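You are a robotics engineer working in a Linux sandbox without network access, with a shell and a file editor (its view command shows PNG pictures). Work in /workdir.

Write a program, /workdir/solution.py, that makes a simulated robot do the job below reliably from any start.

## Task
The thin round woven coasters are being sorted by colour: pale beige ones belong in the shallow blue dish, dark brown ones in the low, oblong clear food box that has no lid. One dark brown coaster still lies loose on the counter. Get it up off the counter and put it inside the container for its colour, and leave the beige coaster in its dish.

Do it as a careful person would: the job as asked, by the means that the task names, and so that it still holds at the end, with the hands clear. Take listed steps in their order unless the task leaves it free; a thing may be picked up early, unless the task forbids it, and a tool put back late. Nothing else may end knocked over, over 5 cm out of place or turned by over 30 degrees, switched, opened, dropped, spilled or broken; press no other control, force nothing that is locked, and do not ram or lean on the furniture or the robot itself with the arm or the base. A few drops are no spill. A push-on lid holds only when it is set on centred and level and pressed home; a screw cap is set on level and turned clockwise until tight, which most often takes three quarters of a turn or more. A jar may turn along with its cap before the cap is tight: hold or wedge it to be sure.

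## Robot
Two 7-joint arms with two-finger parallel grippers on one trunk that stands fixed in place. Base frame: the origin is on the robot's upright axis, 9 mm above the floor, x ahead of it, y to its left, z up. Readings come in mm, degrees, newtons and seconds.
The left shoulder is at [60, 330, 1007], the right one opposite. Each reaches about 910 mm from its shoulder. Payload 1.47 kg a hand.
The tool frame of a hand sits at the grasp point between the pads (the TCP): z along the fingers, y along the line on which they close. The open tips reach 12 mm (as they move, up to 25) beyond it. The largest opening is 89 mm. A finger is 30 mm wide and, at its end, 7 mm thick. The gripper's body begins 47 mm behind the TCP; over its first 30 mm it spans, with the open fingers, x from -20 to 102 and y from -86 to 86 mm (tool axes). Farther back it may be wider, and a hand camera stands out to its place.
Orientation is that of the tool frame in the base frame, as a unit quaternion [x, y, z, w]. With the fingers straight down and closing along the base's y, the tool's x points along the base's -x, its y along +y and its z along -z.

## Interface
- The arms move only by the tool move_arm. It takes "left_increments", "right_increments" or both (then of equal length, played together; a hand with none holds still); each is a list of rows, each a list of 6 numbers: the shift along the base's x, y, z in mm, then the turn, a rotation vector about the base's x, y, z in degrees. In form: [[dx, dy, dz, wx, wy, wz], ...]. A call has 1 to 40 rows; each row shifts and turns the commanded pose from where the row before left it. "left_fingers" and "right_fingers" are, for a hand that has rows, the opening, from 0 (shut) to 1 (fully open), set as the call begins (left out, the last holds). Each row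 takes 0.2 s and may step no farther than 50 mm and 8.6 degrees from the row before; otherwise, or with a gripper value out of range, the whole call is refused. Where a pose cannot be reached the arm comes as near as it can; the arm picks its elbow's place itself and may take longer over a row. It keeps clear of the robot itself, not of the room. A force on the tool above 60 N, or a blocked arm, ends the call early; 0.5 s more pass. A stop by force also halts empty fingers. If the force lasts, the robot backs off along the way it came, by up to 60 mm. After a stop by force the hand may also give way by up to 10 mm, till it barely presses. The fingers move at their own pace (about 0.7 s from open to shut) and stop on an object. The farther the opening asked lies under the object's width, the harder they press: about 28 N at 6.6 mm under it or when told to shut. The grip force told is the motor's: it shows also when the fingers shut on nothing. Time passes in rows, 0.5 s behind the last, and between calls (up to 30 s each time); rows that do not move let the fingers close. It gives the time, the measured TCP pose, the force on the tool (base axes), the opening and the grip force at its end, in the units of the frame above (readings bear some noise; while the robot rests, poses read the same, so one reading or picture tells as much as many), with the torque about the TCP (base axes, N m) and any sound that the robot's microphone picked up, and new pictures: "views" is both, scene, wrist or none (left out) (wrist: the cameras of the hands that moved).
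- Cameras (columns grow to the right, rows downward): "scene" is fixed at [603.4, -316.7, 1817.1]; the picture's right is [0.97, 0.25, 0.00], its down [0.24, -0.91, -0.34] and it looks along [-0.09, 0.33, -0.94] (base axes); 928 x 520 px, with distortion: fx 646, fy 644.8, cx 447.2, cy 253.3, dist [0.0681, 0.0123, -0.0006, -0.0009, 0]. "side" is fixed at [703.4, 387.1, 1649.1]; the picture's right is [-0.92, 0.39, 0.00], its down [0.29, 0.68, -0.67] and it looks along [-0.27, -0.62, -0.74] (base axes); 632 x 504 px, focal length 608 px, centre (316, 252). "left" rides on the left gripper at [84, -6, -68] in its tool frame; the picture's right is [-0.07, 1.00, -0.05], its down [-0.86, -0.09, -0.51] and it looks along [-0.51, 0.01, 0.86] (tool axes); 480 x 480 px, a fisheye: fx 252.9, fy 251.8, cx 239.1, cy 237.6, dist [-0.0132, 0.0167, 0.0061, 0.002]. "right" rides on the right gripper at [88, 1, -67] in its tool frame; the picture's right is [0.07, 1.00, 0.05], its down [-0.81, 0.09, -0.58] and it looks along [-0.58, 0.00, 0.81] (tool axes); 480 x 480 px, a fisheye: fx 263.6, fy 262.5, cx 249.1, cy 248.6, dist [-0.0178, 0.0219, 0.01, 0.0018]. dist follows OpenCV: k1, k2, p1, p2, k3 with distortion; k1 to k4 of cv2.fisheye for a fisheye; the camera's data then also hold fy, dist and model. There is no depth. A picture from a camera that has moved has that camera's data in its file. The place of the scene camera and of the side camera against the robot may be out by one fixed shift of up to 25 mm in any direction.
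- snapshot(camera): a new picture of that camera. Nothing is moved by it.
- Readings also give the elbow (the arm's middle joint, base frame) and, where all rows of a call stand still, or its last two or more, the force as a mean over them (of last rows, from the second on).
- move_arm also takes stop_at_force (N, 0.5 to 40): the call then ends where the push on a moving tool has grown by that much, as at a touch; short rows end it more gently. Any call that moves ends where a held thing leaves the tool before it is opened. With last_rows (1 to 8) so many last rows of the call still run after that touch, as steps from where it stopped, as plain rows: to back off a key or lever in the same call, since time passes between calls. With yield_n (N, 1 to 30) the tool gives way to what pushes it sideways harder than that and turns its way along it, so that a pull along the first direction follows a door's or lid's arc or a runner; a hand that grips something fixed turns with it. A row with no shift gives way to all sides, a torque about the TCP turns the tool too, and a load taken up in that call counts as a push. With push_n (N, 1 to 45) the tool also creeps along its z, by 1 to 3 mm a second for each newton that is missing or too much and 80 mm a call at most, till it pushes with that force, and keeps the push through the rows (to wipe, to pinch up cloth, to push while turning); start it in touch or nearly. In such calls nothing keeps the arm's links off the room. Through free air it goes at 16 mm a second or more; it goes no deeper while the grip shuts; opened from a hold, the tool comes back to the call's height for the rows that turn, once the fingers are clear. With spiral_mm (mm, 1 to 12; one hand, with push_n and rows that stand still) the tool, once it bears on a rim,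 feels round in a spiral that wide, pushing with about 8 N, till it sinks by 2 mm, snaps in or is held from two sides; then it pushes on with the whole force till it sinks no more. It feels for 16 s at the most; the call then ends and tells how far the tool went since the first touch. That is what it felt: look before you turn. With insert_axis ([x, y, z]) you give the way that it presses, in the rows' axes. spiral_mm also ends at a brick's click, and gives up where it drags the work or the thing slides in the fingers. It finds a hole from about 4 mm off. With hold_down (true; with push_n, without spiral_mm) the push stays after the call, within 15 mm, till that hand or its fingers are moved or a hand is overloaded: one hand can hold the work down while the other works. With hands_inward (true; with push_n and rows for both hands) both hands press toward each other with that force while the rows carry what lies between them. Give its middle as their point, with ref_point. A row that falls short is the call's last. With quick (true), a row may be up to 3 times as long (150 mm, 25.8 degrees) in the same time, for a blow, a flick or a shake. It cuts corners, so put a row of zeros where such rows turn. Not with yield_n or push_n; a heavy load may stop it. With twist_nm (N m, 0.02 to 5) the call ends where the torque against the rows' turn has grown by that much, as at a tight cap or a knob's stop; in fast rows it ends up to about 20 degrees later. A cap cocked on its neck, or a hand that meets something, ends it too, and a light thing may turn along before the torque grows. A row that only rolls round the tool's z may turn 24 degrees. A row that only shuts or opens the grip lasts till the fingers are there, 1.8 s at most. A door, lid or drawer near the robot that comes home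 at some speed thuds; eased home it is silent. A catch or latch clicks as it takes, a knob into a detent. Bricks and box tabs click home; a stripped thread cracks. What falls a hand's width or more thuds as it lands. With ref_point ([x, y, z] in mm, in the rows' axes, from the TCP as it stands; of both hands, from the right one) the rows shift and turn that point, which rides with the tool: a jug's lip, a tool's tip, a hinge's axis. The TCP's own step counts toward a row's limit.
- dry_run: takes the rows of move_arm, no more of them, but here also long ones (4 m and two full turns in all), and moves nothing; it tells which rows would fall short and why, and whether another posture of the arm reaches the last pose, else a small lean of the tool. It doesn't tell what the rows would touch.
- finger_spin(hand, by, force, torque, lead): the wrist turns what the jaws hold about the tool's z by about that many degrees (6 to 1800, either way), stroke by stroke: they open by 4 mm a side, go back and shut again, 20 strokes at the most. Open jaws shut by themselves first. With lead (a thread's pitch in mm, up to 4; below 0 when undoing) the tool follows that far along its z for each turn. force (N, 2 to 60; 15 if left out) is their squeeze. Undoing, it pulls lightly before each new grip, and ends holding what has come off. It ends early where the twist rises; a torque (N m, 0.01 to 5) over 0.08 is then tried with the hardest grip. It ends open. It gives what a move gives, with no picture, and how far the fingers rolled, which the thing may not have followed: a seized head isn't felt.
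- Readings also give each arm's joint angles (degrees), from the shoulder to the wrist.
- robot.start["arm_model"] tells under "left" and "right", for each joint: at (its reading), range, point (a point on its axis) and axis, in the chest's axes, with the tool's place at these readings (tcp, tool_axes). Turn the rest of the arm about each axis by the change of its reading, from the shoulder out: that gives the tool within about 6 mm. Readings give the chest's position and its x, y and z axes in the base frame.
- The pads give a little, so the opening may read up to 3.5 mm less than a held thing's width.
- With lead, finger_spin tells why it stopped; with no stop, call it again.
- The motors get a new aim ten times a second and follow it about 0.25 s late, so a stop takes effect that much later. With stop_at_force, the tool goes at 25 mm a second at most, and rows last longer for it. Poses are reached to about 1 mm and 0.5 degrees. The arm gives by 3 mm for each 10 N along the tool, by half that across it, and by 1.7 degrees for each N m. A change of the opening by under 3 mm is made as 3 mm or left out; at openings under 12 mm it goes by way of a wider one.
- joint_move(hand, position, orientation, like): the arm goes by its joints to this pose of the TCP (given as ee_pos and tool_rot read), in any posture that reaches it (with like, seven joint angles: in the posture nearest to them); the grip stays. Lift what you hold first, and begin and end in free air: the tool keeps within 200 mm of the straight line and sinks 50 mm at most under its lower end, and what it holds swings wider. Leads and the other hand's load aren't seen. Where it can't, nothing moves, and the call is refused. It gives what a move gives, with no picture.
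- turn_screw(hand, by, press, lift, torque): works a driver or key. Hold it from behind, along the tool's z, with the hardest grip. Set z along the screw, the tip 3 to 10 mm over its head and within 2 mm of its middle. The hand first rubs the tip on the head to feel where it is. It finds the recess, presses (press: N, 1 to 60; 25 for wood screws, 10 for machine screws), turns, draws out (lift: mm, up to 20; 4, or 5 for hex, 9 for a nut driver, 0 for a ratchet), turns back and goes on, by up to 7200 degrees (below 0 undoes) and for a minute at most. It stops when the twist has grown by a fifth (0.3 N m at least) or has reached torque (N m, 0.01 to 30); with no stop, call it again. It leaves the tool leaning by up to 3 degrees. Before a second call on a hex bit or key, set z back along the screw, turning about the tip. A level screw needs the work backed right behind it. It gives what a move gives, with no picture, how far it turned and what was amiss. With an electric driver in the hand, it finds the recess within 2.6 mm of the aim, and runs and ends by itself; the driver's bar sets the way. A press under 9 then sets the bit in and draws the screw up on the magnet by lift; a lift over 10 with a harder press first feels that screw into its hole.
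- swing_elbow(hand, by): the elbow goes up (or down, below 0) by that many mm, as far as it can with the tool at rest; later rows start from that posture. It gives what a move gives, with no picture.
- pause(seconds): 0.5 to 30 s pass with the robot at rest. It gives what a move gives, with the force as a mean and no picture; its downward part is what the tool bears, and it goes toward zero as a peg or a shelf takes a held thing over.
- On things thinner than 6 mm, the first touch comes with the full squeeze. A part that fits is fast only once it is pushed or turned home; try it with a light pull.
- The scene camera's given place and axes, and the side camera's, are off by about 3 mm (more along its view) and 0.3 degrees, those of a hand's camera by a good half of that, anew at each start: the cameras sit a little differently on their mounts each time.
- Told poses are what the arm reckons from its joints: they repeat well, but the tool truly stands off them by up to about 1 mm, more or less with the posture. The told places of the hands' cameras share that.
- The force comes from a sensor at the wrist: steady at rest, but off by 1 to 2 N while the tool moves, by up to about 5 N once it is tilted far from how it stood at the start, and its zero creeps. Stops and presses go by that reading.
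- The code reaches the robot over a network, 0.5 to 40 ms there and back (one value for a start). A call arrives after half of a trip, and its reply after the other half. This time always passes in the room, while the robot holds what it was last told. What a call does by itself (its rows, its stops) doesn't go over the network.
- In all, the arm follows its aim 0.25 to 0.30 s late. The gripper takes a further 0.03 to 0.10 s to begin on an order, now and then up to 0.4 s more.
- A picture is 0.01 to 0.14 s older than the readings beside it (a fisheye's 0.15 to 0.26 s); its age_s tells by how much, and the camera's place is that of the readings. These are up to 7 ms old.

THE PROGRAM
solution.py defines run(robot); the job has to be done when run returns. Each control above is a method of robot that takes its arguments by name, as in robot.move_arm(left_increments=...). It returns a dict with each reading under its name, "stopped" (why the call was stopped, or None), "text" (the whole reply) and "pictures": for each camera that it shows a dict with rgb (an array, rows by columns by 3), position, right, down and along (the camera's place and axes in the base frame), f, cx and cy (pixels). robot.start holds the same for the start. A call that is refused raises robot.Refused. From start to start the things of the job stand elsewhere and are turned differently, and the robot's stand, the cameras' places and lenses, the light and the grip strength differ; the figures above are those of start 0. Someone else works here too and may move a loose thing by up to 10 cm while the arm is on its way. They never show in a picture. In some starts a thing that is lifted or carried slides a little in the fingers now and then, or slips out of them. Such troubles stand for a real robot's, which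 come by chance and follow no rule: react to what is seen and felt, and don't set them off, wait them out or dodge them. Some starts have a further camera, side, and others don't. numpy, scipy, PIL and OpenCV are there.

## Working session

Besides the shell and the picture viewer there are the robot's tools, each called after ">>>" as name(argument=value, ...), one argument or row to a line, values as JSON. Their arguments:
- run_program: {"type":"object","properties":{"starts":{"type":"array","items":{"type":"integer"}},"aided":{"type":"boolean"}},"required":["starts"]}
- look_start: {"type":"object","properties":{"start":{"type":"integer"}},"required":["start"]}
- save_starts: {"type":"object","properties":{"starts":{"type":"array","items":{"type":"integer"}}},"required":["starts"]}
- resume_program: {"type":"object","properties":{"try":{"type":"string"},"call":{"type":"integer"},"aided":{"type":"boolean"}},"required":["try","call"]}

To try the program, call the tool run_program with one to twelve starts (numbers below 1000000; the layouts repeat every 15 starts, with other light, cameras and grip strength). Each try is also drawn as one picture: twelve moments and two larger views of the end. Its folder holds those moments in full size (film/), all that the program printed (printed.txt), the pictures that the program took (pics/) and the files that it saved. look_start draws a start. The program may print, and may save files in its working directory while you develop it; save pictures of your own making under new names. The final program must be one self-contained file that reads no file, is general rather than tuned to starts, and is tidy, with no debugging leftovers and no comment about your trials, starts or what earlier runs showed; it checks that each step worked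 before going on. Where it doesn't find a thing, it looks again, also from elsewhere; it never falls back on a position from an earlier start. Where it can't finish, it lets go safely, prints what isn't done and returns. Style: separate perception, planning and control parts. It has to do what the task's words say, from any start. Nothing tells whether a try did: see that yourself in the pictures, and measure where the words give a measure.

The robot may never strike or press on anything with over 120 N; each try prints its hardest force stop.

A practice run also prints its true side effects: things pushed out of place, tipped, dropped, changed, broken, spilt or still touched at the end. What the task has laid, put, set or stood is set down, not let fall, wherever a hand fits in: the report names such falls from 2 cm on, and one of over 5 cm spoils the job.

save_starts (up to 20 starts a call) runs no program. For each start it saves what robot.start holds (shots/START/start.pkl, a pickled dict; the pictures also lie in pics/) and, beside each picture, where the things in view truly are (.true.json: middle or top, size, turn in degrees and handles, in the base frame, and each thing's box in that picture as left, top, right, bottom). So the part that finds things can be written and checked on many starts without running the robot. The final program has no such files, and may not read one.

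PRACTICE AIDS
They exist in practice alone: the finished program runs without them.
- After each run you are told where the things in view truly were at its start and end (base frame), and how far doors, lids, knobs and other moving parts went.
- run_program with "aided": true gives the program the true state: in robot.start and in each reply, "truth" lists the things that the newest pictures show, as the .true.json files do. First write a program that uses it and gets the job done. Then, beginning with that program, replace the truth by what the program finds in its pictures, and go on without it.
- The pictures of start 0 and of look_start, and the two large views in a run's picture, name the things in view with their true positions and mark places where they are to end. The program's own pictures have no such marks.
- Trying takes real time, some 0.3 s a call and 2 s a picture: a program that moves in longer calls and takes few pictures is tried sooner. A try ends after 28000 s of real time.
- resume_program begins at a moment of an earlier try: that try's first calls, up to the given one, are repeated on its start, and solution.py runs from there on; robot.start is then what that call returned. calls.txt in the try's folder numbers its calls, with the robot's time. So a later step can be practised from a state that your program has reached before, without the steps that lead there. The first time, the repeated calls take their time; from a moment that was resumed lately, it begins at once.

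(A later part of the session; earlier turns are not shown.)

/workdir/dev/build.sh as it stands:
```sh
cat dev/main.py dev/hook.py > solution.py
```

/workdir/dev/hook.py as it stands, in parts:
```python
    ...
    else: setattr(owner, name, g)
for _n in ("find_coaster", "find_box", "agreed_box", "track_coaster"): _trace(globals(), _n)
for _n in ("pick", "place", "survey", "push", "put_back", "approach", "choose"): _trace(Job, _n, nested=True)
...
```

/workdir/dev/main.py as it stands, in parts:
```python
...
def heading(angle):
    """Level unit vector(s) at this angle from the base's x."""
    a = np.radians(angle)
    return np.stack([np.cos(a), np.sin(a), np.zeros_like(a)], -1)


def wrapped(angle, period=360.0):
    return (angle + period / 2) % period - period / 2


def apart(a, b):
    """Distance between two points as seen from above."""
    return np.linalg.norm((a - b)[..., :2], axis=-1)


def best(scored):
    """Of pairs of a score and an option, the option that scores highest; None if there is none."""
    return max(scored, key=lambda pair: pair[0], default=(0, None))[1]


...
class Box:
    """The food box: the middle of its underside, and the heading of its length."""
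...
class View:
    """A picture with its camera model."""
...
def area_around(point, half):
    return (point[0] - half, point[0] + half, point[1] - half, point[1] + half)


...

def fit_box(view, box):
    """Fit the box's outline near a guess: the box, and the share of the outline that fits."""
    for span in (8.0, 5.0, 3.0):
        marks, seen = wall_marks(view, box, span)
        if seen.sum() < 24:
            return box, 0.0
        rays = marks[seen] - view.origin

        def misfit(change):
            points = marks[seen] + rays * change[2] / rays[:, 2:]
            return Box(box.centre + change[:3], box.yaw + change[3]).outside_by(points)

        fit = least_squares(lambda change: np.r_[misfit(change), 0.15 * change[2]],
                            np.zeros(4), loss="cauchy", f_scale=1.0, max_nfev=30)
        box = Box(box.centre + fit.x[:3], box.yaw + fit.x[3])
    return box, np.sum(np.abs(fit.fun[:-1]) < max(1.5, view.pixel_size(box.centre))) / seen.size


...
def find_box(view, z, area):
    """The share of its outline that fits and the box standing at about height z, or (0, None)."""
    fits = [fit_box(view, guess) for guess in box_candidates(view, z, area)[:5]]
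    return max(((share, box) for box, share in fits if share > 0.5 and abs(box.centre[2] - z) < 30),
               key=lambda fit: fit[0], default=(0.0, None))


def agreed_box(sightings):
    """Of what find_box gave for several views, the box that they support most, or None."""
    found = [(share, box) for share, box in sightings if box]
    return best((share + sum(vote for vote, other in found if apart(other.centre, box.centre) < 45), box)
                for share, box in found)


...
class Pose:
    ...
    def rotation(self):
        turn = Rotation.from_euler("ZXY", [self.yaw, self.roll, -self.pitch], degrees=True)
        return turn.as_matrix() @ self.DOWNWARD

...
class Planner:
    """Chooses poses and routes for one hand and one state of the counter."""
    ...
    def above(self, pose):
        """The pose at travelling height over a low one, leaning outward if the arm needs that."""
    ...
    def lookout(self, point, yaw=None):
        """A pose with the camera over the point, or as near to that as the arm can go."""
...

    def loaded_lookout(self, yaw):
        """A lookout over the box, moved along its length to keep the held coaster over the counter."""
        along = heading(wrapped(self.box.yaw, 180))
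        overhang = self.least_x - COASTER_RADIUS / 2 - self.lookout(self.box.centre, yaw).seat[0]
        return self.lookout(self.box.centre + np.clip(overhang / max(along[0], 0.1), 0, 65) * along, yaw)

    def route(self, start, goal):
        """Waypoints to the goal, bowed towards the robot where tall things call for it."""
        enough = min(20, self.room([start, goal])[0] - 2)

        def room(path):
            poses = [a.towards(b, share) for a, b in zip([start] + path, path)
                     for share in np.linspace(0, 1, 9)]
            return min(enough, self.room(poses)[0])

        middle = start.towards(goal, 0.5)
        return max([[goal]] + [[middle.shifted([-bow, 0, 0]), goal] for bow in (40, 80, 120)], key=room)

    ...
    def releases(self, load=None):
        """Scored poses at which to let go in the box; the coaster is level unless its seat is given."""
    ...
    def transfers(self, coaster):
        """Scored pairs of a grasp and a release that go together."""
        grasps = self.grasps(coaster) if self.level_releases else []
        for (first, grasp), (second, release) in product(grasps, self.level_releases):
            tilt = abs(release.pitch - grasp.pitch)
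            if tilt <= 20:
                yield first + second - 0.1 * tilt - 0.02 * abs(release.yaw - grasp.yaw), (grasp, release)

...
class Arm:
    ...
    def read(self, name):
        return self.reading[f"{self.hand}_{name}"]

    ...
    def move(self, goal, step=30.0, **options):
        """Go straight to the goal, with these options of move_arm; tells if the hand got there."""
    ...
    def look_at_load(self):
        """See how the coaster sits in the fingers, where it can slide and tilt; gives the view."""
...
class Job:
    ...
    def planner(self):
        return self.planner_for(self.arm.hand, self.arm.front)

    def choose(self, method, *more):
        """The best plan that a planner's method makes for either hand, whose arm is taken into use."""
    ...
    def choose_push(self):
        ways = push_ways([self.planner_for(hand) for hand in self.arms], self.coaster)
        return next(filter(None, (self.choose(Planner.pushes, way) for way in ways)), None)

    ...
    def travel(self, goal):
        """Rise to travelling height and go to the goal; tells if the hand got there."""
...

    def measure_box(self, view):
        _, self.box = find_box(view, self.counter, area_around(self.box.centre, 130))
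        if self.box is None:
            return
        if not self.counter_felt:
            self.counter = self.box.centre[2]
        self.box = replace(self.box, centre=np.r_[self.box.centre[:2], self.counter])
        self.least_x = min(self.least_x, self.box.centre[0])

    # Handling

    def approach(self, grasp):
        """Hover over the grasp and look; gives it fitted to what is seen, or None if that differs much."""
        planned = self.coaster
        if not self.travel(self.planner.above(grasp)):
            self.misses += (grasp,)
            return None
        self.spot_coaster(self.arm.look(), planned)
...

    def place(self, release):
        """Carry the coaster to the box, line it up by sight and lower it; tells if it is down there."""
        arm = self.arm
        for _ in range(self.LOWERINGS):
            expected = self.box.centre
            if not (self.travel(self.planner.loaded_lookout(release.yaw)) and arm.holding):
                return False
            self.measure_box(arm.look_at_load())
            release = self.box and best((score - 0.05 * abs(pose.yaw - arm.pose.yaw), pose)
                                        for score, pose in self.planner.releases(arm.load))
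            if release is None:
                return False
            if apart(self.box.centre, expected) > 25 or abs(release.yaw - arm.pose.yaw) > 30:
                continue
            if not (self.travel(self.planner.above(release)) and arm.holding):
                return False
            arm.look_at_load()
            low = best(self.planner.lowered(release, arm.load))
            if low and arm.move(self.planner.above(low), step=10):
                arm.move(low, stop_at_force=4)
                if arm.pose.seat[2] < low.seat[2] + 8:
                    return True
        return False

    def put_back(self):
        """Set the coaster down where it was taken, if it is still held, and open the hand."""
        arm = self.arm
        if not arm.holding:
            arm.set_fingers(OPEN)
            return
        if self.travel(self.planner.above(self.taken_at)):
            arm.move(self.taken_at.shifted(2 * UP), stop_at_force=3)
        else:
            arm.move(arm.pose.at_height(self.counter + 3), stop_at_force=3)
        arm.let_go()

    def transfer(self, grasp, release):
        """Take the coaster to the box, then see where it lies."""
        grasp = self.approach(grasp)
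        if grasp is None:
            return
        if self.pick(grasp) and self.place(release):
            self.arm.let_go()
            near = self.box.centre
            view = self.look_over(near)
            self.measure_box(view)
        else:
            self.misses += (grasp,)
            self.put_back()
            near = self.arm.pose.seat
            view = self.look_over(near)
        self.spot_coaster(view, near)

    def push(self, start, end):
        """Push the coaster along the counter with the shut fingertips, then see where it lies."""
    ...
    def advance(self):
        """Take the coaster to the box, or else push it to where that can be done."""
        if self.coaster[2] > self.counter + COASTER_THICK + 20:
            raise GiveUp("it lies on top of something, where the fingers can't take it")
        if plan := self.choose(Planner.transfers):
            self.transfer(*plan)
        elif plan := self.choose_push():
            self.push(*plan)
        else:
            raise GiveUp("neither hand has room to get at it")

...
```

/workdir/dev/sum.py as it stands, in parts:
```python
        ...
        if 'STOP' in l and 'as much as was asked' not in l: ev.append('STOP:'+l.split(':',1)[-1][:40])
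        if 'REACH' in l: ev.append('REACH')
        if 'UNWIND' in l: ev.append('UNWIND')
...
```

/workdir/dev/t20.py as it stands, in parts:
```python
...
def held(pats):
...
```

View /workdir/dev/v.png

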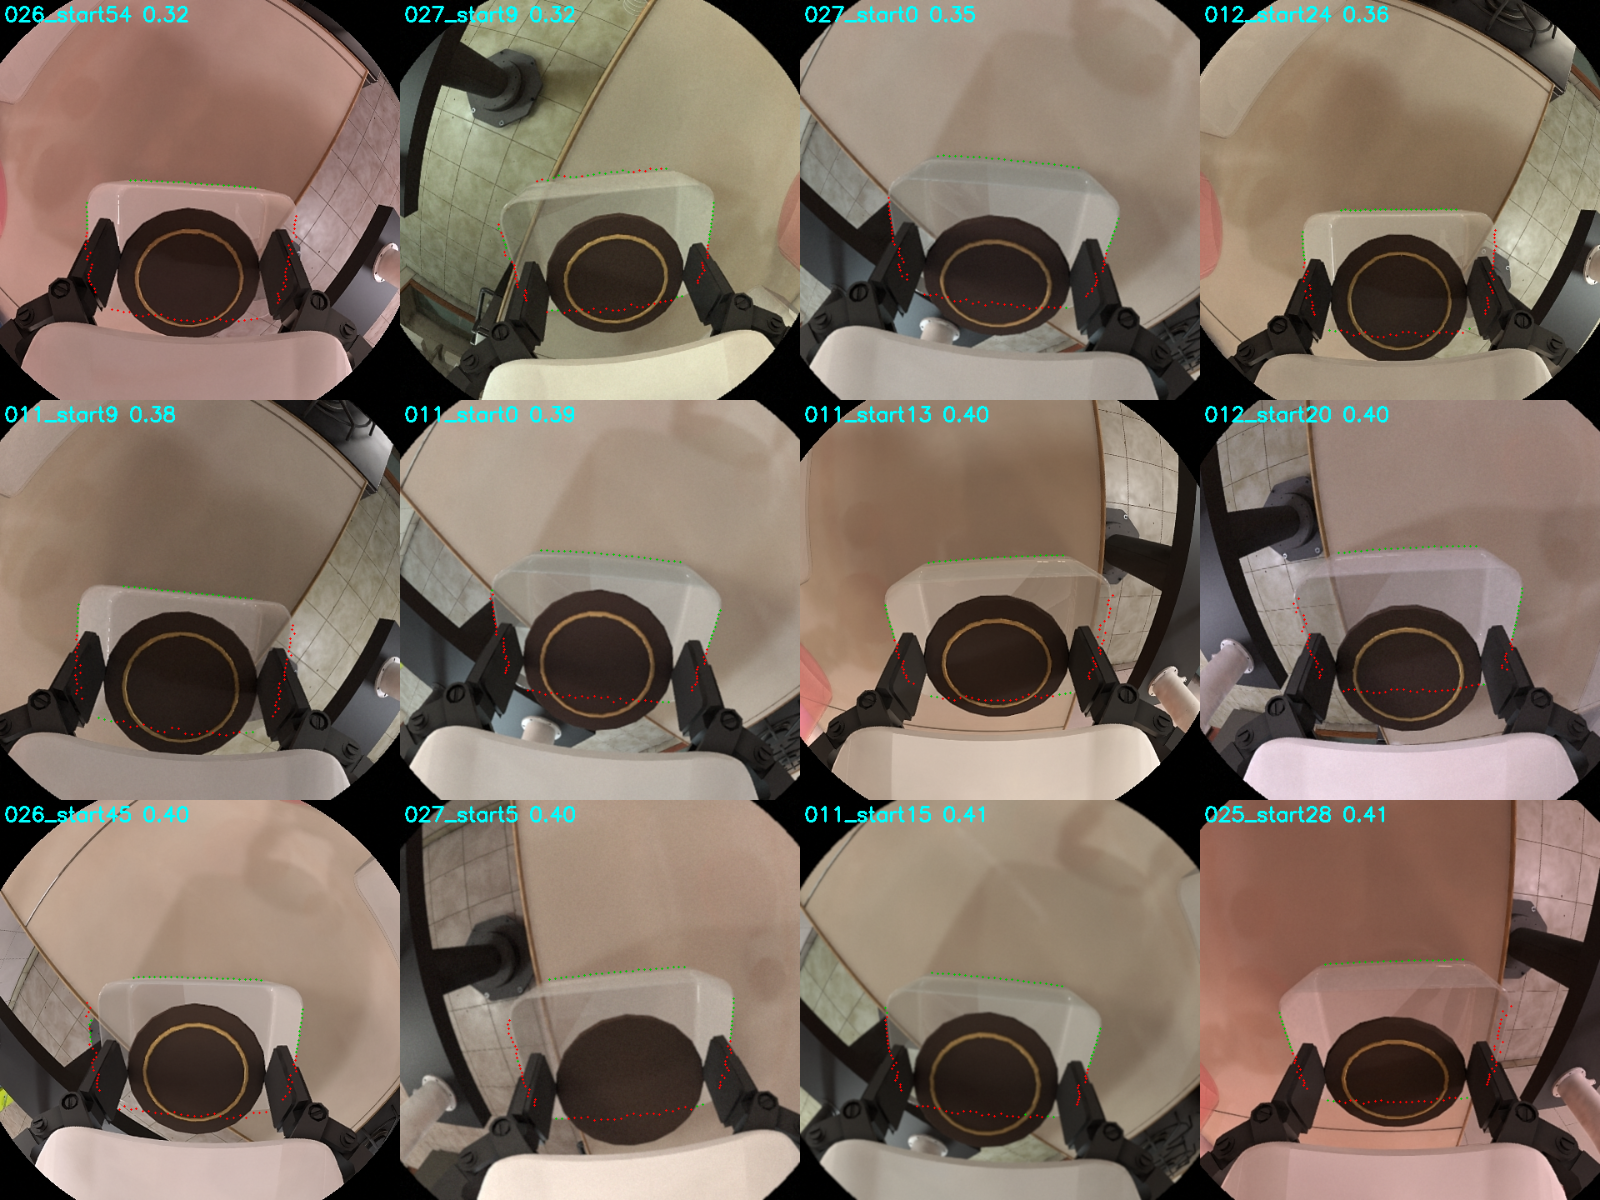

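```bash
cd /workdir && python3 - <<'E'
p='dev/main.py'; s=open(p).read()
def rep(a,b):
    global s
    assert s.count(a)==1,(a,s.count(a)); s=s.replace(a,b)
rep('''def fit_box(view, box):
''','''def fit_box(view, box, height_weight=0.15):
''')
rep('''0.15 * change[2]]''','''height_weight * change[2]]''')
rep('''def agreed_box(sightings):''','''def track_box(view, box):
    """The box, half hidden by the hand, if more than one wall is seen where expected; else None."""
    seen, share = fit_box(view, box, height_weight=1.0)
    return seen if share > 0.28 and apart(seen.centre, box.centre) < 8 else None


def agreed_box(sightings):''')
open(p,'w').write(s)
E
cat > dev/t21.py <<'E'
import sys; sys.path.insert(0,'/workdir/dev')
from t20 import *
import re,ast
rng=np.random.default_rng(0); ok=0; n=0; bad=[]; m=0; EE=[]; LL=[]; last={}
for run,p,pose,box,c in held(sys.argv[1:]):
    T=open(f'/workdir/runs/{run}/trace.txt').read()
    cam=re.findall(r'camera (\[.*\])',T)
    if not cam: continue
    v=M.View(p,pose.rotation@np.array(ast.literal_eval(cam[-1])))
    z=float(re.findall(r"([0-9.]+) ?\] [^\n]*\{'step': 4\}",T)[-1])-0.9
    box=M.Box(np.r_[box.centre[:2],z],box.yaw)
    e=lambda b:np.r_[((b.centre-box.centre)@box.axes),M.wrapped(b.yaw-box.yaw,180)] if b else None
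    if M.apart(pose.seat,box.centre)>30:
        last[run]=e(M.find_box(v,z,M.area_around(box.centre,130))[1]); continue
    E=[]
    for k in range(5):
        b=M.track_box(v,M.Box(box.centre+np.r_[rng.normal(0,2,2),0],box.yaw+rng.normal(0,.6))); n+=1
        if b: ok+=1; E.append(e(b))
    EE+=E
    if last.get(run) is not None: LL.append(last[run])
    print(run,len(E),np.mean(E,0) if E else None,np.ptp(E,axis=0) if E else None,'lookout',last.get(run))
    for k in range(40):
        sh=rng.uniform(10,100)*M.heading(rng.uniform(0,360)); m+=1
        b=M.track_box(v,M.Box(box.centre+sh,box.yaw))
        if b and M.apart(b.centre,box.centre)>4: bad.append(e(b))
print('accepted',ok,n,'rms',np.sqrt(np.mean(np.square(EE),0)),'lookout rms',np.sqrt(np.mean(np.square(LL),0)),'false',len(bad),m); print(np.array(bad))
E
OMP_NUM_THREADS=1 python3 dev/t21.py 011 012 014 025 026 027
```

```text
014_start19 5 [-0.3 -0.1 -0.1 -0.2] [0. 0. 0. 0.] lookout [-0.5 -0.1 -0.2 -0. ]
014_start22 5 [ 0.4 -1.5 -0.7  0.2] [0. 0. 0. 0.] lookout [ 0.5 -2.2  0.3  0.4]
014_start25 5 [-2.6 -0.  -0.6 -0.4] [0. 0. 0. 0.] lookout [-2.2  0.3 -0.8 -0.5]
014_start26 5 [ 0.5  5.5 -1.2  0.5] [0. 0. 0. 0.] lookout [ 0.3  5.1 -1.8  0.4]
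025_start28 5 [ 1.4  3.9 -2.4 -0.3] [0. 0. 0. 0.] lookout [-0.6  2.  -1.8 -0.5]
025_start29 4 [ 0.3  0.6 -0.5  0.1] [0. 0. 0. 0.] lookout [ 0.   0.8 -0.8  0.2]
025_start31 5 [-0.7  1.5 -0.8  0.4] [0.1 0.  0.1 0. ] lookout [ 0.  -0.5  0.6  0.6]
025_start34 5 [-1.1  2.  -0.7 -0.3] [0. 0. 0. 0.] lookout [-1.1  2.3 -1.1 -0.1]
025_start39 5 [1.5 0.9 1.  0.3] [0.5 0.  0.8 0. ] lookout [ 0.8  0.7 -0.1  0.3]
025_start40 5 [-0.7 -1.4 -0.7 -0.2] [0. 0. 0. 0.] lookout [-0.3 -0.8 -1.2 -0.2]
026_start31 5 [-1.4 -1.3 -1.8  0.5] [4.8 1.8 6.4 0. ] lookout [-1.3  0.7 -1.7  0.4]
026_start36 5 [ 0.3  0.8 -0.2 -0.2] [0. 0. 0. 0.] lookout [ 0.4  0.4 -0.2 -0.2]
026_start37 5 [-0.3  0.7 -1.1  0.1] [0. 0. 0. 0.] lookout [-0.1 -0.5 -1.   0.4]
026_start41 5 [ 0.7  3.4 -0.2  0.4] [0. 0. 0. 0.] lookout [ 0.5  3.1 -1.3  0.4]
026_start43 5 [-0.1 -0.3 -3.  -0.3] [0. 0. 0. 0.] lookout [-1.3 -1.7 -1.3 -0.1]
026_start45 5 [-0.2 -1.5 -1.8 -0.5] [0.  0.  0.1 0. ] lookout [-0.2 -1.9 -1.6 -0.5]
026_start46 5 [-2.8 -0.4 -4.9  0.3] [0. 0. 0. 0.] lookout [ 0.1  2.4 -0.6  0.4]
026_start48 5 [ 0.8  1.2 -1.1  0.2] [0. 0. 0. 0.] lookout [ 0.7  1.1 -0.8  0.2]
026_start50 5 [ 0.6 -2.  -1.4  0.3] [0.1 0.  0.2 0. ] lookout [ 0.2 -2.4 -1.   0.3]
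026_start51 5 [ 0.5  0.3 -0.8 -0.1] [0. 0. 0. 0.] lookout [ 0.6 -0.3 -1.2 -0.4]
026_start52 5 [ 0.5 -1.8 -1.   0.2] [0. 0. 0. 0.] lookout [ 0.5 -2.8 -0.7  0.4]
026_start54 5 [ 0.1  2.  -0.9  0.5] [0.1 0.  0.1 0. ] lookout [ 0.5  1.8 -0.8  0.4]
027_start0 5 [-0.7 -0.1 -1.6 -0.7] [0.2 0.1 0.3 0. ] lookout [-1.  -1.1 -0.1 -0.4]
027_start12 5 [-0.7 -1.7 -1.4  0.3] [0. 0. 0. 0.] lookout [-0.9 -0.6 -1.3  0.2]
027_start2 5 [-0.4 -0.  -0.7  0.1] [0. 0. 0. 0.] lookout [-0.4  0.1 -0.8  0.1]
027_start5 5 [-0.6 -1.1 -2.   0.5] [0.  0.  0.1 0. ] lookout [-1.1 -0.2 -1.2  0.3]
027_start6 5 [-0.5 -0.6  0.5 -0.2] [0. 0. 0. 0.] lookout [ 0.1 -1.1  0.5 -0.4]
027_start8 5 [ 0.  -1.  -0.9  0.1] [0. 0. 0. 0.] lookout [-0.5 -0.4 -1.   0.2]
027_start9 5 [ 1.4  0.3 -0.6  0.7] [0.1 0.1 0.3 0.2] lookout [ 1.5 -1.9 -0.4  0.6]
accepted 144 145 rms [1.1 1.8 1.6 0.4] lookout rms [0.8 1.8 1.  0.4] false 23 1160
[[-25.9   0.1  -0.4  -0.5]
 [  0.5   5.5  -1.2   0.5]
 [-12.6   3.9  -2.   -0.4]
 [  1.3   3.9  -2.4  -0.3]
 [  8.6   6.4 -12.1  -0.3]
 [ -6.3 -20.   -8.1   0.1]
 [-18.6   0.6  -0.6   0.4]
 [-15.8   1.4   9.7   0.6]
 [ 14.2   3.5  -0.6   0.4]
 [-26.5   3.3  -1.3   0.2]
 [-26.5   3.3  -1.6   0.2]
 [ 14.2   3.5  -0.6   0.4]
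 [-26.7   3.3  -1.3   0.2]
 [  0.7  13.6  -1.3  -0.2]
 [ 11.7 -75.5   1.   -0.5]
 [  0.7 -13.8  -1.1   0. ]
 [ -7.4  -4.2   8.9   0.1]
 [ 23.9   2.   -2.3   0.2]
 [ 23.9   2.   -2.3   0.2]
 [ 17.2   0.1  -0.1   0. ]
 [ -0.4  23.4  -1.    0. ]
 [ 16.2   0.1  -0.1   0. ]
 [ -0.4  26.   -1.   -0. ]]
```

```bash
cd /workdir && python3 - <<'E'
p='dev/main.py'; s=open(p).read()
def rep(a,b):
    global s
    assert s.count(a)==1,(a,s.count(a)); s=s.replace(a,b)
def cut(a,b,new):
    global s
    i=s.index(a); j=s.index(b,i); s=s[:i]+new+s[j:]
cut('    def loaded_lookout','    def route','')
rep('''"""Scored pairs of a grasp and a release that go together."""''','''"""Grasps, scored together with each release that can follow them."""''')
rep('''0.02 * abs(release.yaw - grasp.yaw), (grasp, release)''','''0.02 * abs(release.yaw - grasp.yaw), grasp''')
cut('    def place(self, release):','    def put_back','''    def carry(self, goal):
        return self.travel(goal) and self.arm.holding

    def hover_over_box(self):
        """Carry the coaster to over the best release for its seat in the fingers; gives that, or None."""
        yaw = self.arm.pose.yaw
        release = best((score - 0.05 * abs(pose.yaw - yaw), pose)
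                       for score, pose in self.planner.releases(self.arm.load))
        return release if release and self.carry(self.planner.above(release)) else None

    def lower(self):
        """Line the coaster up with the box and lower it; tells if it got down to the floor."""
        release = self.hover_over_box()
        if release is None:
            return False
        self.arm.move(release, stop_at_force=4)
        return self.arm.pose.seat[2] < release.seat[2] + 8

    def place(self):
        """Bring the coaster down into the box by sight; tells if it is there."""
        arm = self.arm
        for attempt in range(self.LOWERINGS):
            if not (self.box and self.hover_over_box()):
                return False
            confirmed = track_box(arm.look_at_load(), self.box)
            if confirmed:
                self.note_box(confirmed)
            if (confirmed or attempt > 0) and self.lower():
                return True
            if not (arm.holding and self.carry(self.planner.lookout(self.box.centre, arm.pose.yaw))):
                return False
            self.measure_box(arm.look_at_load())
        return False

''')
cut('    def measure_box(self, view):','    # Handling','''    def measure_box(self, view):
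        _, self.box = find_box(view, self.counter, area_around(self.box.centre, 130))
        if self.box:
            self.note_box(self.box)

    def note_box(self, box):
        if not self.counter_felt:
            self.counter = box.centre[2]
        self.box = replace(box, centre=np.r_[box.centre[:2], self.counter])
        self.least_x = min(self.least_x, box.centre[0])

''')
rep('def transfer(self, grasp, release):','def transfer(self, grasp):')
rep('self.place(release)','self.place()')
rep('''        if plan := self.choose(Planner.transfers):
            self.transfer(*plan)
        elif plan := self.choose_push():
            self.push(*plan)''','''        if grasp := self.choose(Planner.transfers):
            self.transfer(grasp)
        elif stroke := self.choose_push():
            self.push(*stroke)''')
open(p,'w').write(s)
E
sed -i 's/"agreed_box", "track_coaster")/"agreed_box", "track_coaster", "track_box")/' dev/hook.py
python3 - <<'E'
p='/workdir/dev/sum.py'; s=open(p).read()
s=s.replace("        if 'REACH' in l:","        if ' track_box ' in l and 'None' in l: ev.append('track!')\n        if 'REACH' in l:")
open(p,'w').write(s)
E
sh dev/build.sh
```

```text
(no output)
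```

>>> run_program(
  starts=[55,56,57,58,59,60,61,62,63,64,65,69],
  aided=true,
)

```text
start 55: the program ran to its end; ended at 64 s after 31 calls; force stops 0; side effects: none; picture: runs/028_start55/film.png
truly, at the start (base frame, mm): woven coaster middle [811.0, 138.0, 922.0], turned -75.0 degrees; foodbox top [692.0, -116.0, 923.0], turned 76.0 degrees; food box middle [692.0, -116.0, 951.0], turned 76.0 degrees
truly, at the end (base frame, mm): woven coaster middle [692.0, -117.0, 926.0], turned -86.0 degrees; foodbox top [692.0, -116.0, 923.0], turned 76.0 degrees; food box middle [692.0, -116.0, 951.0], turned 76.0 degrees
The dark coaster lies in the food box.

start 56: the program ran to its end; ended at 97 s after 44 calls; force stops 0; side effects: none; picture: runs/028_start56/film.png
truly, at the start (base frame, mm): woven coaster middle [679.0, 104.0, 931.0], turned -176.0 degrees; foodbox top [711.0, -35.0, 932.0], turned -180.0 degrees; food box middle [711.0, -35.0, 960.0], turned -180.0 degrees
truly, at the end (base frame, mm): woven coaster middle [720.0, -35.0, 935.0], turned 37.0 degrees; foodbox top [711.0, -35.0, 932.0], turned -180.0 degrees
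The dark coaster lies in the food box.

start 57: the program ran to its end; ended at 67 s after 31 calls; force stops 0; side effects: none; picture: runs/028_start57/film.png
truly, at the start (base frame, mm): woven coaster middle [625.0, 212.0, 932.0], turned -180.0 degrees; foodbox top [624.0, -13.0, 933.0], turned -150.0 degrees; food box middle [624.0, -13.0, 961.0], turned -150.0 degrees
truly, at the end (base frame, mm): woven coaster middle [625.0, -12.0, 936.0], turned 132.0 degrees; foodbox top [624.0, -13.0, 933.0], turned -150.0 degrees; back left burner knob middle [541.0, -511.0, 837.0], turned to 0.0 degrees (shut 0.0, open 180.0)
truly, parts that move: back left burner knob turns from 0 (shut) to 180 (open) degrees: 0 at the start, 0 to 0 on the way, 0 at the end
The dark coaster lies in the food box.

start 58: the program ran to its end; ended at 63 s after 31 calls; force stops 0; side effects: none; picture: runs/028_start58/film.png
truly, at the start (base frame, mm): woven coaster middle [604.0, 152.0, 926.0], turned -122.0 degrees; foodbox top [623.0, -4.0, 927.0], turned 5.0 degrees; food box middle [623.0, -4.0, 955.0], turned 5.0 degrees
truly, at the end (base frame, mm): woven coaster middle [623.0, -1.0, 930.0], turned -164.0 degrees; foodbox top [623.0, -4.0, 927.0], turned 5.0 degrees; woven coaster middle [666.0, 450.0, 936.0], turned -86.0 degrees; shallow dish middle [666.0, 450.0, 937.0], turned -86.0 degrees
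The dark coaster lies in the food box.

start 59: the program ran to its end; ended at 80 s after 40 calls; force stops 0; side effects: none; picture: runs/028_start59/film.png
truly, at the start (base frame, mm): woven coaster middle [641.0, 94.0, 931.0], turned 95.0 degrees; foodbox top [729.0, -178.0, 932.0], turned 30.0 degrees
truly, at the end (base frame, mm): woven coaster middle [737.0, -173.0, 935.0], turned 5.0 degrees; foodbox top [729.0, -178.0, 932.0], turned 30.0 degrees; food box middle [729.0, -178.0, 961.0], turned 30.0 degrees
The dark coaster lies in the food box.

start 60: the program ran to its end; ended at 60 s after 31 calls; force stops 0; side effects: none; picture: runs/028_start60/film.png
truly, at the start (base frame, mm): woven coaster middle [762.0, -27.0, 914.0], turned -79.0 degrees; foodbox top [571.0, -172.0, 915.0], turned 126.0 degrees; food box middle [571.0, -172.0, 944.0], turned 126.0 degrees
truly, at the end (base frame, mm): woven coaster middle [569.0, -173.0, 918.0], turned -91.0 degrees; foodbox top [571.0, -172.0, 915.0], turned 126.0 degrees; food box middle [571.0, -172.0, 944.0], turned 126.0 degrees
The dark coaster lies in the food box.

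start 61: the program ran to its end; ended at 77 s after 40 calls; force stops 0; side effects: none; picture: runs/028_start61/film.png
truly, at the start (base frame, mm): woven coaster middle [600.0, 250.0, 932.0], turned 128.0 degrees; foodbox top [668.0, 96.0, 933.0], turned -173.0 degrees; food box middle [668.0, 96.0, 961.0], turned -173.0 degrees
truly, at the end (base frame, mm): woven coaster middle [670.0, 100.0, 936.0], turned 51.0 degrees; foodbox top [668.0, 96.0, 933.0], turned -173.0 degrees; woven coaster middle [699.0, 495.0, 942.0], turned -85.0 degrees; shallow dish middle [699.0, 495.0, 944.0], turned -85.0 degrees; back left burner knob middle [544.0, -475.0, 837.0], turned to 0.0 degrees (shut 0.0, open 180.0); food box middle [668.0, 96.0, 961.0], turned -173.0 degrees
truly, parts that move: back left burner knob turns from 0 (shut) to 180 (open) degrees: 0 at the start, 0 to 0 on the way, 0 at the end
The dark coaster lies in the food box.

start 62: the program ran to its end; ended at 66 s after 31 calls; force stops 0; side effects: none; picture: runs/028_start62/film.png
truly, at the start (base frame, mm): woven coaster middle [682.0, 147.0, 928.0], turned 30.0 degrees; foodbox top [762.0, -87.0, 929.0], turned -116.0 degrees
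truly, at the end (base frame, mm): woven coaster middle [764.0, -78.0, 932.0], turned -35.0 degrees; foodbox top [762.0, -87.0, 929.0], turned -116.0 degrees
The dark coaster lies in the food box.

start 63: the program ran to its end; ended at 80 s after 40 calls; force stops 0; side effects: none; picture: runs/028_start63/film.png
truly, at the start (base frame, mm): woven coaster middle [597.0, 258.0, 918.0], turned -171.0 degrees; foodbox top [648.0, -18.0, 919.0], turned -106.0 degrees; food box middle [648.0, -18.0, 947.0], turned -106.0 degrees
truly, at the end (base frame, mm): woven coaster middle [646.0, -18.0, 922.0], turned -107.0 degrees; foodbox top [648.0, -18.0, 919.0], turned -106.0 degrees; woven coaster middle [627.0, 397.0, 928.0], turned -88.0 degrees; shallow dish middle [627.0, 397.0, 930.0], turned -88.0 degrees; back left burner knob middle [471.0, -502.0, 823.0], turned to 0.0 degrees (shut 0.0, open 180.0)
truly, parts that move: back left burner knob turns from 0 (shut) to 180 (open) degrees: 0 at the start, 0 to 0 on the way, 0 at the end
The dark coaster lies in the food box.

start 64: the program ran to its end; ended at 116 s after 53 calls; force stops 0; side effects: none; picture: runs/028_start64/film.png
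truly, at the start (base frame, mm): woven coaster middle [680.0, 101.0, 932.0], turned 69.0 degrees; foodbox top [750.0, -74.0, 933.0], turned -37.0 degrees
truly, at the end (base frame, mm): woven coaster middle [754.0, -79.0, 936.0], turned 103.0 degrees; foodbox top [750.0, -74.0, 933.0], turned -37.0 degrees; woven coaster middle [744.0, 366.0, 942.0], turned -89.0 degrees; shallow dish middle [744.0, 366.0, 944.0], turned -89.0 degrees
The dark coaster lies in the food box.

start 65: the program ran to its end; ended at 65 s after 31 calls; force stops 0; side effects: none; picture: runs/028_start65/film.png
truly, at the start (base frame, mm): woven coaster middle [607.0, 144.0, 925.0], turned -92.0 degrees; foodbox top [596.0, -119.0, 926.0], turned -4.0 degrees; food box middle [596.0, -119.0, 955.0], turned -4.0 degrees
truly, at the end (base frame, mm): woven coaster middle [597.0, -118.0, 929.0], turned -171.0 degrees; foodbox top [596.0, -119.0, 926.0], turned -4.0 degrees; food box middle [596.0, -119.0, 955.0], turned -4.0 degrees; woven coaster middle [708.0, 385.0, 936.0], turned -90.0 degrees; shallow dish middle [708.0, 385.0, 937.0], turned -90.0 degrees
The dark coaster lies in the food box.

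start 69: the program ran to its end; ended at 126 s after 60 calls; force stops 0; side effects: none; picture: runs/028_start69/film.png
truly, at the start (base frame, mm): woven coaster middle [779.0, 96.0, 932.0], turned -124.0 degrees; foodbox top [641.0, -143.0, 933.0], turned -150.0 degrees; food box middle [641.0, -143.0, 962.0], turned -150.0 degrees; clothes brush middle [335.0, 928.0, 994.0], turned -11.0 degrees
truly, at the end (base frame, mm): woven coaster middle [641.0, -142.0, 936.0], turned -157.0 degrees; foodbox top [641.0, -143.0, 933.0], turned -150.0 degrees; food box middle [641.0, -143.0, 962.0], turned -150.0 degrees
truly, parts that move: blender pulse button slides from 0 (shut) to 4 (open) mm: -0 at the start, -0 to -0 on the way, -0 at the end; blender high button slides from 0 (shut) to 4 (open) mm: -0 at the start, -0 to -0 on the way, -0 at the end; blender medium button slides from 0 (shut) to 4 (open) mm: -0 at the start, -0 to -0 on the way, -0 at the end
The dark coaster lies in the food box.
```

```bash
cd /workdir && python3 dev/sum.py 028
```

```text
028_start55 L10 l survey pick place free  end[ 0. -1.  3.] | 
028_start56 L11 rl survey pick STOP: the held thing left the tool; the comma place! put_back pick place free  end[9. 0. 3.] | 
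028_start57 L12 l survey pick place free  end[1. 1. 3.] | 
028_start58 L13 l survey pick place free  end[0. 3. 3.] | 
028_start59 L14 r survey pick! put_back pick place free  coaster[641.0, 94.0]->[638.0, 31.0] end[8. 5. 3.] | 
028_start60 L0 r survey pick place free  end[-2. -1.  3.] | 
028_start61 L1 l survey pick! put_back pick place free  coaster[600.0, 250.0]->[669.0, 263.0] end[2. 4. 3.] | 
028_start62 L2 r survey pick place free  end[2. 9. 3.] | 
028_start63 L3 l survey pick! put_back pick place free  coaster[597.0, 258.0]->[550.0, 277.0] end[-2.  0.  3.] | 
028_start64 L4 rlr survey pick! put_back push pick place free  coaster[680.0, 101.0]->[774.0, 86.0] coaster[774.0, 86.0]->[719.0, 127.0] end[ 4. -5.  3.] | 
028_start65 L5 l survey pick place free  end[1. 1. 3.] | 
028_start69 L9 l survey! survey pick! put_back push pick place free  coaster[779.0, 96.0]->[810.0, 149.0] coaster[810.0, 149.0]->[742.0, 136.0] end[0. 1. 3.] | 
```

```bash
cd /workdir && grep -v "true box" runs/028_start56/trace.txt | grep -v "792.0, 370" | cut -c1-190 | sed -n 14,75p; echo; cut -c1-170 runs/028_start69/trace.txt | sed -n 1,45p; echo; grep -A22 "pick  -> True" runs/028_start61/trace.txt | cut -c1-170; grep find_box runs/028_start61/trace.txt
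```

```text
  21.4 move (Pose[ 640.   -78.7 1026.8] y23 p15 r0, 30) -> True [0.01s]
       true coaster [679.0, 104.0, 931.0] tilt 0
  22.2 find_box  -> (0.76, Box[708.1 -34.5 926.1] 0.5) [0.16s]
  23.9 move (Pose[ 609.1   54.5 1019.2] y35 p15 r0, 30) -> True [0.00s]
       true coaster [679.0, 104.0, 931.0] tilt 0
  24.7 find_coaster  -> [676.89, 104.43, 931.9] [0.02s]
  24.7 survey  -> True [3.62s]
       hand left
  29.0 move (Pose[ 430. -330. 1207.] y0 p55 r0, 30) -> True [0.00s]
  29.0 choose  -> Pose[675.7  72.5 926.1] y-92 p30 r0 [0.39s]
  33.4 move (Pose[ 675.7   72.5 1009.4] y-92 p30 r0, 30) -> True [0.01s]
       true coaster [679.0, 104.0, 931.0] tilt 0
  35.0 find_coaster  -> [678.78, 102.18, 938.51] [0.02s]
  35.0 approach  -> Pose[677.6  70.2 926.1] y-92 p30 r0 [0.05s]
  38.4 move (Pose[677.6  70.2 938.1] y-92 p30 r0){'stop_at_force': 4} -> True [0.00s]
       STOP stopped in row 8 (left hand): the force on the tool changed by as much as was asked; the commanded pose now li [([678.1, 63.3, 945.7], [0.0, -0.1, 0.8], [0.02, 0.02, -0.01])]
  40.6 move (Pose[677.6  70.2 914.1] y-92 p30 r0){'step': 2, 'stop_at_force': 3} -> False [0.00s]
       true coaster [679.0, 104.0, 931.0] tilt 0
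  41.4 track_coaster  -> ([678.95, 102.67, 938.97], [0.0, 0.0, 1.0]) [0.00s]
  42.2 move (Pose[678.3  70.2 928.8] y-92 p30 r0) -> True [0.00s]
  44.8 move (Pose[679.2 108.7 928.8] y-92 p30 r0){'step': 4} -> True [0.00s]
       fingers 0.88 88.9 24.2
  46.4 pick  -> True [0.03s]
       STOP stopped in row 7 (left hand): the held thing left the tool; the commanded pose is now the measured one [([678.0, 101.6, 1029.2], [0.0, -0.6, 0.5], [0.1, -0.01, -0.01])]
  48.4 move (Pose[ 678.9  108.6 1012.1] y-92 p30 r-0){'step': 12} -> False [0.00s]
  48.4 place  -> False [0.11s]
       fingers 1.0 88.9 0.1
  50.0 put_back  -> None [0.00s]
  52.8 move (Pose[ 598.4  137.3 1021. ] y-20 p15 r0, 30) -> True [0.00s]
       true coaster [679.0, 109.0, 931.0] tilt 0
  53.5 find_coaster  -> [679.68, 107.95, 932.96] [0.03s]
       hand left
  53.5 choose  -> Pose[693.6 136.8 927.9] y64 p20 r0 [0.40s]
  57.0 move (Pose[ 693.6  136.8 1011.1] y64 p20 r0, 30) -> True [0.01s]
       true coaster [679.0, 109.0, 931.0] tilt 0
  57.8 find_coaster  -> [679.43, 110.37, 933.46] [0.02s]
  57.8 approach  -> Pose[693.3 139.2 927.9] y64 p20 r0 [0.05s]
  61.2 move (Pose[693.3 139.2 939.9] y64 p20 r0){'stop_at_force': 4} -> True [0.00s]
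       STOP stopped in row 8 (left hand): the force on the tool changed by as much as was asked; the commanded pose now li [([697.7, 148.0, 944.2], [-0.4, 0.1, 0.6], [-0.01, -0.02, -0.01])]
  63.4 move (Pose[693.3 139.2 915.9] y64 p20 r0){'step': 2, 'stop_at_force': 3} -> False [0.00s]
       true coaster [679.0, 109.0, 931.0] tilt 0
  64.2 track_coaster  -> ([679.44, 110.33, 933.5], [0.0, 0.0, 1.0]) [0.00s]
  65.0 move (Pose[693.3 139.  928.7] y64 p20 r0) -> True [0.00s]
  67.6 move (Pose[676.8 104.9 928.7] y64 p20 r0){'step': 4} -> True [0.00s]
       fingers 0.88 88.9 27.1
  69.2 pick  -> True [0.03s]
  71.4 move (Pose[ 676.4  105.6 1012.2] y64 p20 r-0){'step': 12} -> True [0.00s]
  76.6 move (Pose[ 715.7  -39.7 1025.2] y-90 p33 r9, 20) -> True [0.01s]
       true coaster [716.0, -43.0, 1028.0] tilt 16
  77.4 track_coaster  -> ([714.75, -43.91, 1031.2], [-0.16, 0.22, 0.96]) [0.10s]
       load [-8.5, 0.0, 8.82] tilt 20.0 camera [-2.45, -0.26, 4.1]
  77.4 track_box  -> Box[710.4 -36.7 927.7] 0.5 [0.01s]
  78.4 move (Pose[ 718.8  -32.  1022.7] y-90 p33 r9, 20) -> True [0.00s]
  82.1 move (Pose[718.8 -32.  950.1] y-90 p30 r4){'stop_at_force': 4} -> True [0.01s]
  82.1 place  -> True [0.33s]
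       fingers 1.0 88.9 0.0
  84.5 move (Pose[718.8 -31.  959.2] y-90 p30 r4) -> True [0.00s]
       fingers 0.88 78.1 0.0
       fingers 1.0 88.9 0.1
  87.7 let_go  -> None [0.01s]
  89.4 move (Pose[ 718.8  -31.  1019.4] y-90 p33 r9){'step': 12} -> True [0.00s]
  92.2 move (Pose[ 636.3    5.1 1020.9] y-29 p15 r0, 30) -> True [0.00s]

   6.6 move (Pose[ 430.  330. 1207.] y0 p55 r0) -> True [0.01s]
  13.2 move (Pose[ 430. -330. 1207.] y0 p55 r0) -> True [0.01s]
       true coaster [779.0, 96.0, 932.0] tilt 0
       true box [641.0, -143.0, 933.0] -150.0
       true coaster [779.0, 96.0, 932.0] tilt 0
       true box [641.0, -143.0, 933.0] -150.0
       true coaster [779.0, 96.0, 932.0] tilt 0
       true box [641.0, -143.0, 933.0] -150.0
       true coaster [779.0, 96.0, 932.0] tilt 0
       true box [641.0, -143.0, 933.0] -150.0
  14.7 find_coaster  -> [783.12, 95.73, 932.33] [0.18s]
  14.7 find_box  -> (0.65, Box[ 644.7 -145.1  931.9] 30.7) [0.75s]
  14.7 find_box  -> (0.91, Box[ 648.1 -140.3  922. ] 30.1) [0.75s]
  14.7 find_box  -> (0.81, Box[ 638.2 -153.5  924.1] 30.0) [0.73s]
  14.7 find_box  -> (0.86, Box[ 642.3 -138.1  934.4] 30.3) [0.70s]
  14.7 agreed_box  -> Box[ 648.1 -140.3  922. ] 30.1 [0.00s]
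       hand left
  21.9 move (Pose[ 581.7  -87.2 1019.5] y-39 p15 r0, 30) -> True [0.01s]
       true coaster [779.0, 96.0, 932.0] tilt 0
       true box [641.0, -143.0, 933.0] -150.0
  22.6 find_box  -> (0.00, None) [0.10s]
  22.6 survey  -> False [3.36s]
  26.7 move (Pose[ 430.  330. 1207.] y0 p55 r0, 30) -> True [0.01s]
  28.4 move (Pose[ 407.7  456.5 1207. ] y20 p55 r0) -> True [0.00s]
  29.9 move (Pose[ 407.7 -203.5 1207. ] y20 p55 r0) -> True [0.00s]
       true coaster [779.0, 96.0, 932.0] tilt 0
       true box [641.0, -143.0, 933.0] -150.0
       true coaster [779.0, 96.0, 932.0] tilt 0
       true box [641.0, -143.0, 933.0] -150.0
       true coaster [779.0, 96.0, 932.0] tilt 0
       true box [641.0, -143.0, 933.0] -150.0
       true coaster [779.0, 96.0, 932.0] tilt 0
       true box [641.0, -143.0, 933.0] -150.0
  31.5 find_coaster  -> [782.1, 96.22, 933.04] [0.19s]
  31.5 find_box  -> (0.54, Box[977.5 572.  953.6] 101.8) [0.78s]
  31.5 find_box  -> (0.96, Box[ 647.4 -141.7  925.1] 31.2) [0.73s]
  31.5 find_box  -> (0.81, Box[ 638.2 -153.1  924.9] 30.0) [0.76s]
  31.5 find_box  -> (0.86, Box[ 641.9 -138.5  934.9] 30.3) [0.76s]
  31.5 agreed_box  -> Box[ 647.4 -141.7  925.1] 31.2 [0.00s]
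       hand left
  40.2 move (Pose[ 581.1  -88.5 1020.2] y-39 p15 r0, 30) -> True [0.01s]
       true coaster [779.0, 96.0, 932.0] tilt 0
       true box [641.0, -143.0, 933.0] -150.0
  41.8 find_box  -> (0.67, Box[ 641.4 -144.4  928.3] 30.4) [0.11s]
  44.2 move (Pose[ 701.2  122.4 1021.5] y-18 p15 r0, 30) -> True [0.00s]

  52.7 pick  -> True [0.04s]
  54.9 move (Pose[ 663.   263.8 1013.2] y-6 p15 r-0){'step': 12} -> True [0.00s]
  57.7 move (Pose[ 668.9   91.3 1019.3] y-83 p6 r3, 20) -> True [0.01s]
       true coaster [669.0, 94.0, 1021.0] tilt 9
       true box [668.0, 96.0, 933.0] -173.0
  58.5 track_coaster  -> ([668.34, 92.75, 1023.96], [-0.03, -0.16, 0.99]) [0.10s]
       load [-16.02, -0.0, 7.62] tilt 15.0 camera [0.09, -0.53, -0.31]
  58.5 track_box  -> Box[671.   98.5 923.4] 7.5 [0.01s]
  59.6 move (Pose[ 671.2   96.6 1020.8] y-82 p6 r3, 20) -> True [0.00s]
  63.3 move (Pose[671.2  96.6 943.5] y-82 p5 r0){'stop_at_force': 4} -> True [0.00s]
  63.3 place  -> True [0.49s]
       fingers 1.0 88.8 0.0
  65.6 move (Pose[670.4  97.5 952.9] y-82 p5 r-0) -> True [0.00s]
       fingers 0.88 77.9 0.1
       fingers 1.0 88.8 0.1
  68.8 let_go  -> None [0.01s]
  70.4 move (Pose[ 671.1   98.  1012.1] y-82 p5 r-0){'step': 12} -> True [0.00s]
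  72.8 move (Pose[ 591.5  128.6 1022.2] y-21 p15 r0, 30) -> True [0.00s]
       true coaster [670.0, 100.0, 936.0] tilt 0
       true box [668.0, 96.0, 933.0] -173.0
  73.6 find_box  -> (0.84, Box[669.3  96.2 926.9] 7.5) [0.17s]
  73.6 find_coaster  -> [671.16, 100.44, 938.67] [0.02s]
  76.6 move (Pose[ 430.  330. 1207.] y0 p55 r0, 30) -> True [0.00s]
  14.8 find_box  -> (1.00, Box[677.2  91.4 920.4] 7.6) [0.65s]
  14.8 find_box  -> (0.96, Box[675.5 110.9 919.7] 7.3) [0.67s]
  14.8 find_box  -> (1.00, Box[665.4 101.1 930.9] 7.2) [0.67s]
  14.8 find_box  -> (0.75, Box[660.8 109.9 936.7] 7.5) [0.68s]
  21.5 find_box  -> (0.78, Box[668.3  95.9 927.8] 7.5) [0.15s]
  73.6 find_box  -> (0.84, Box[669.3  96.2 926.9] 7.5) [0.17s]
```

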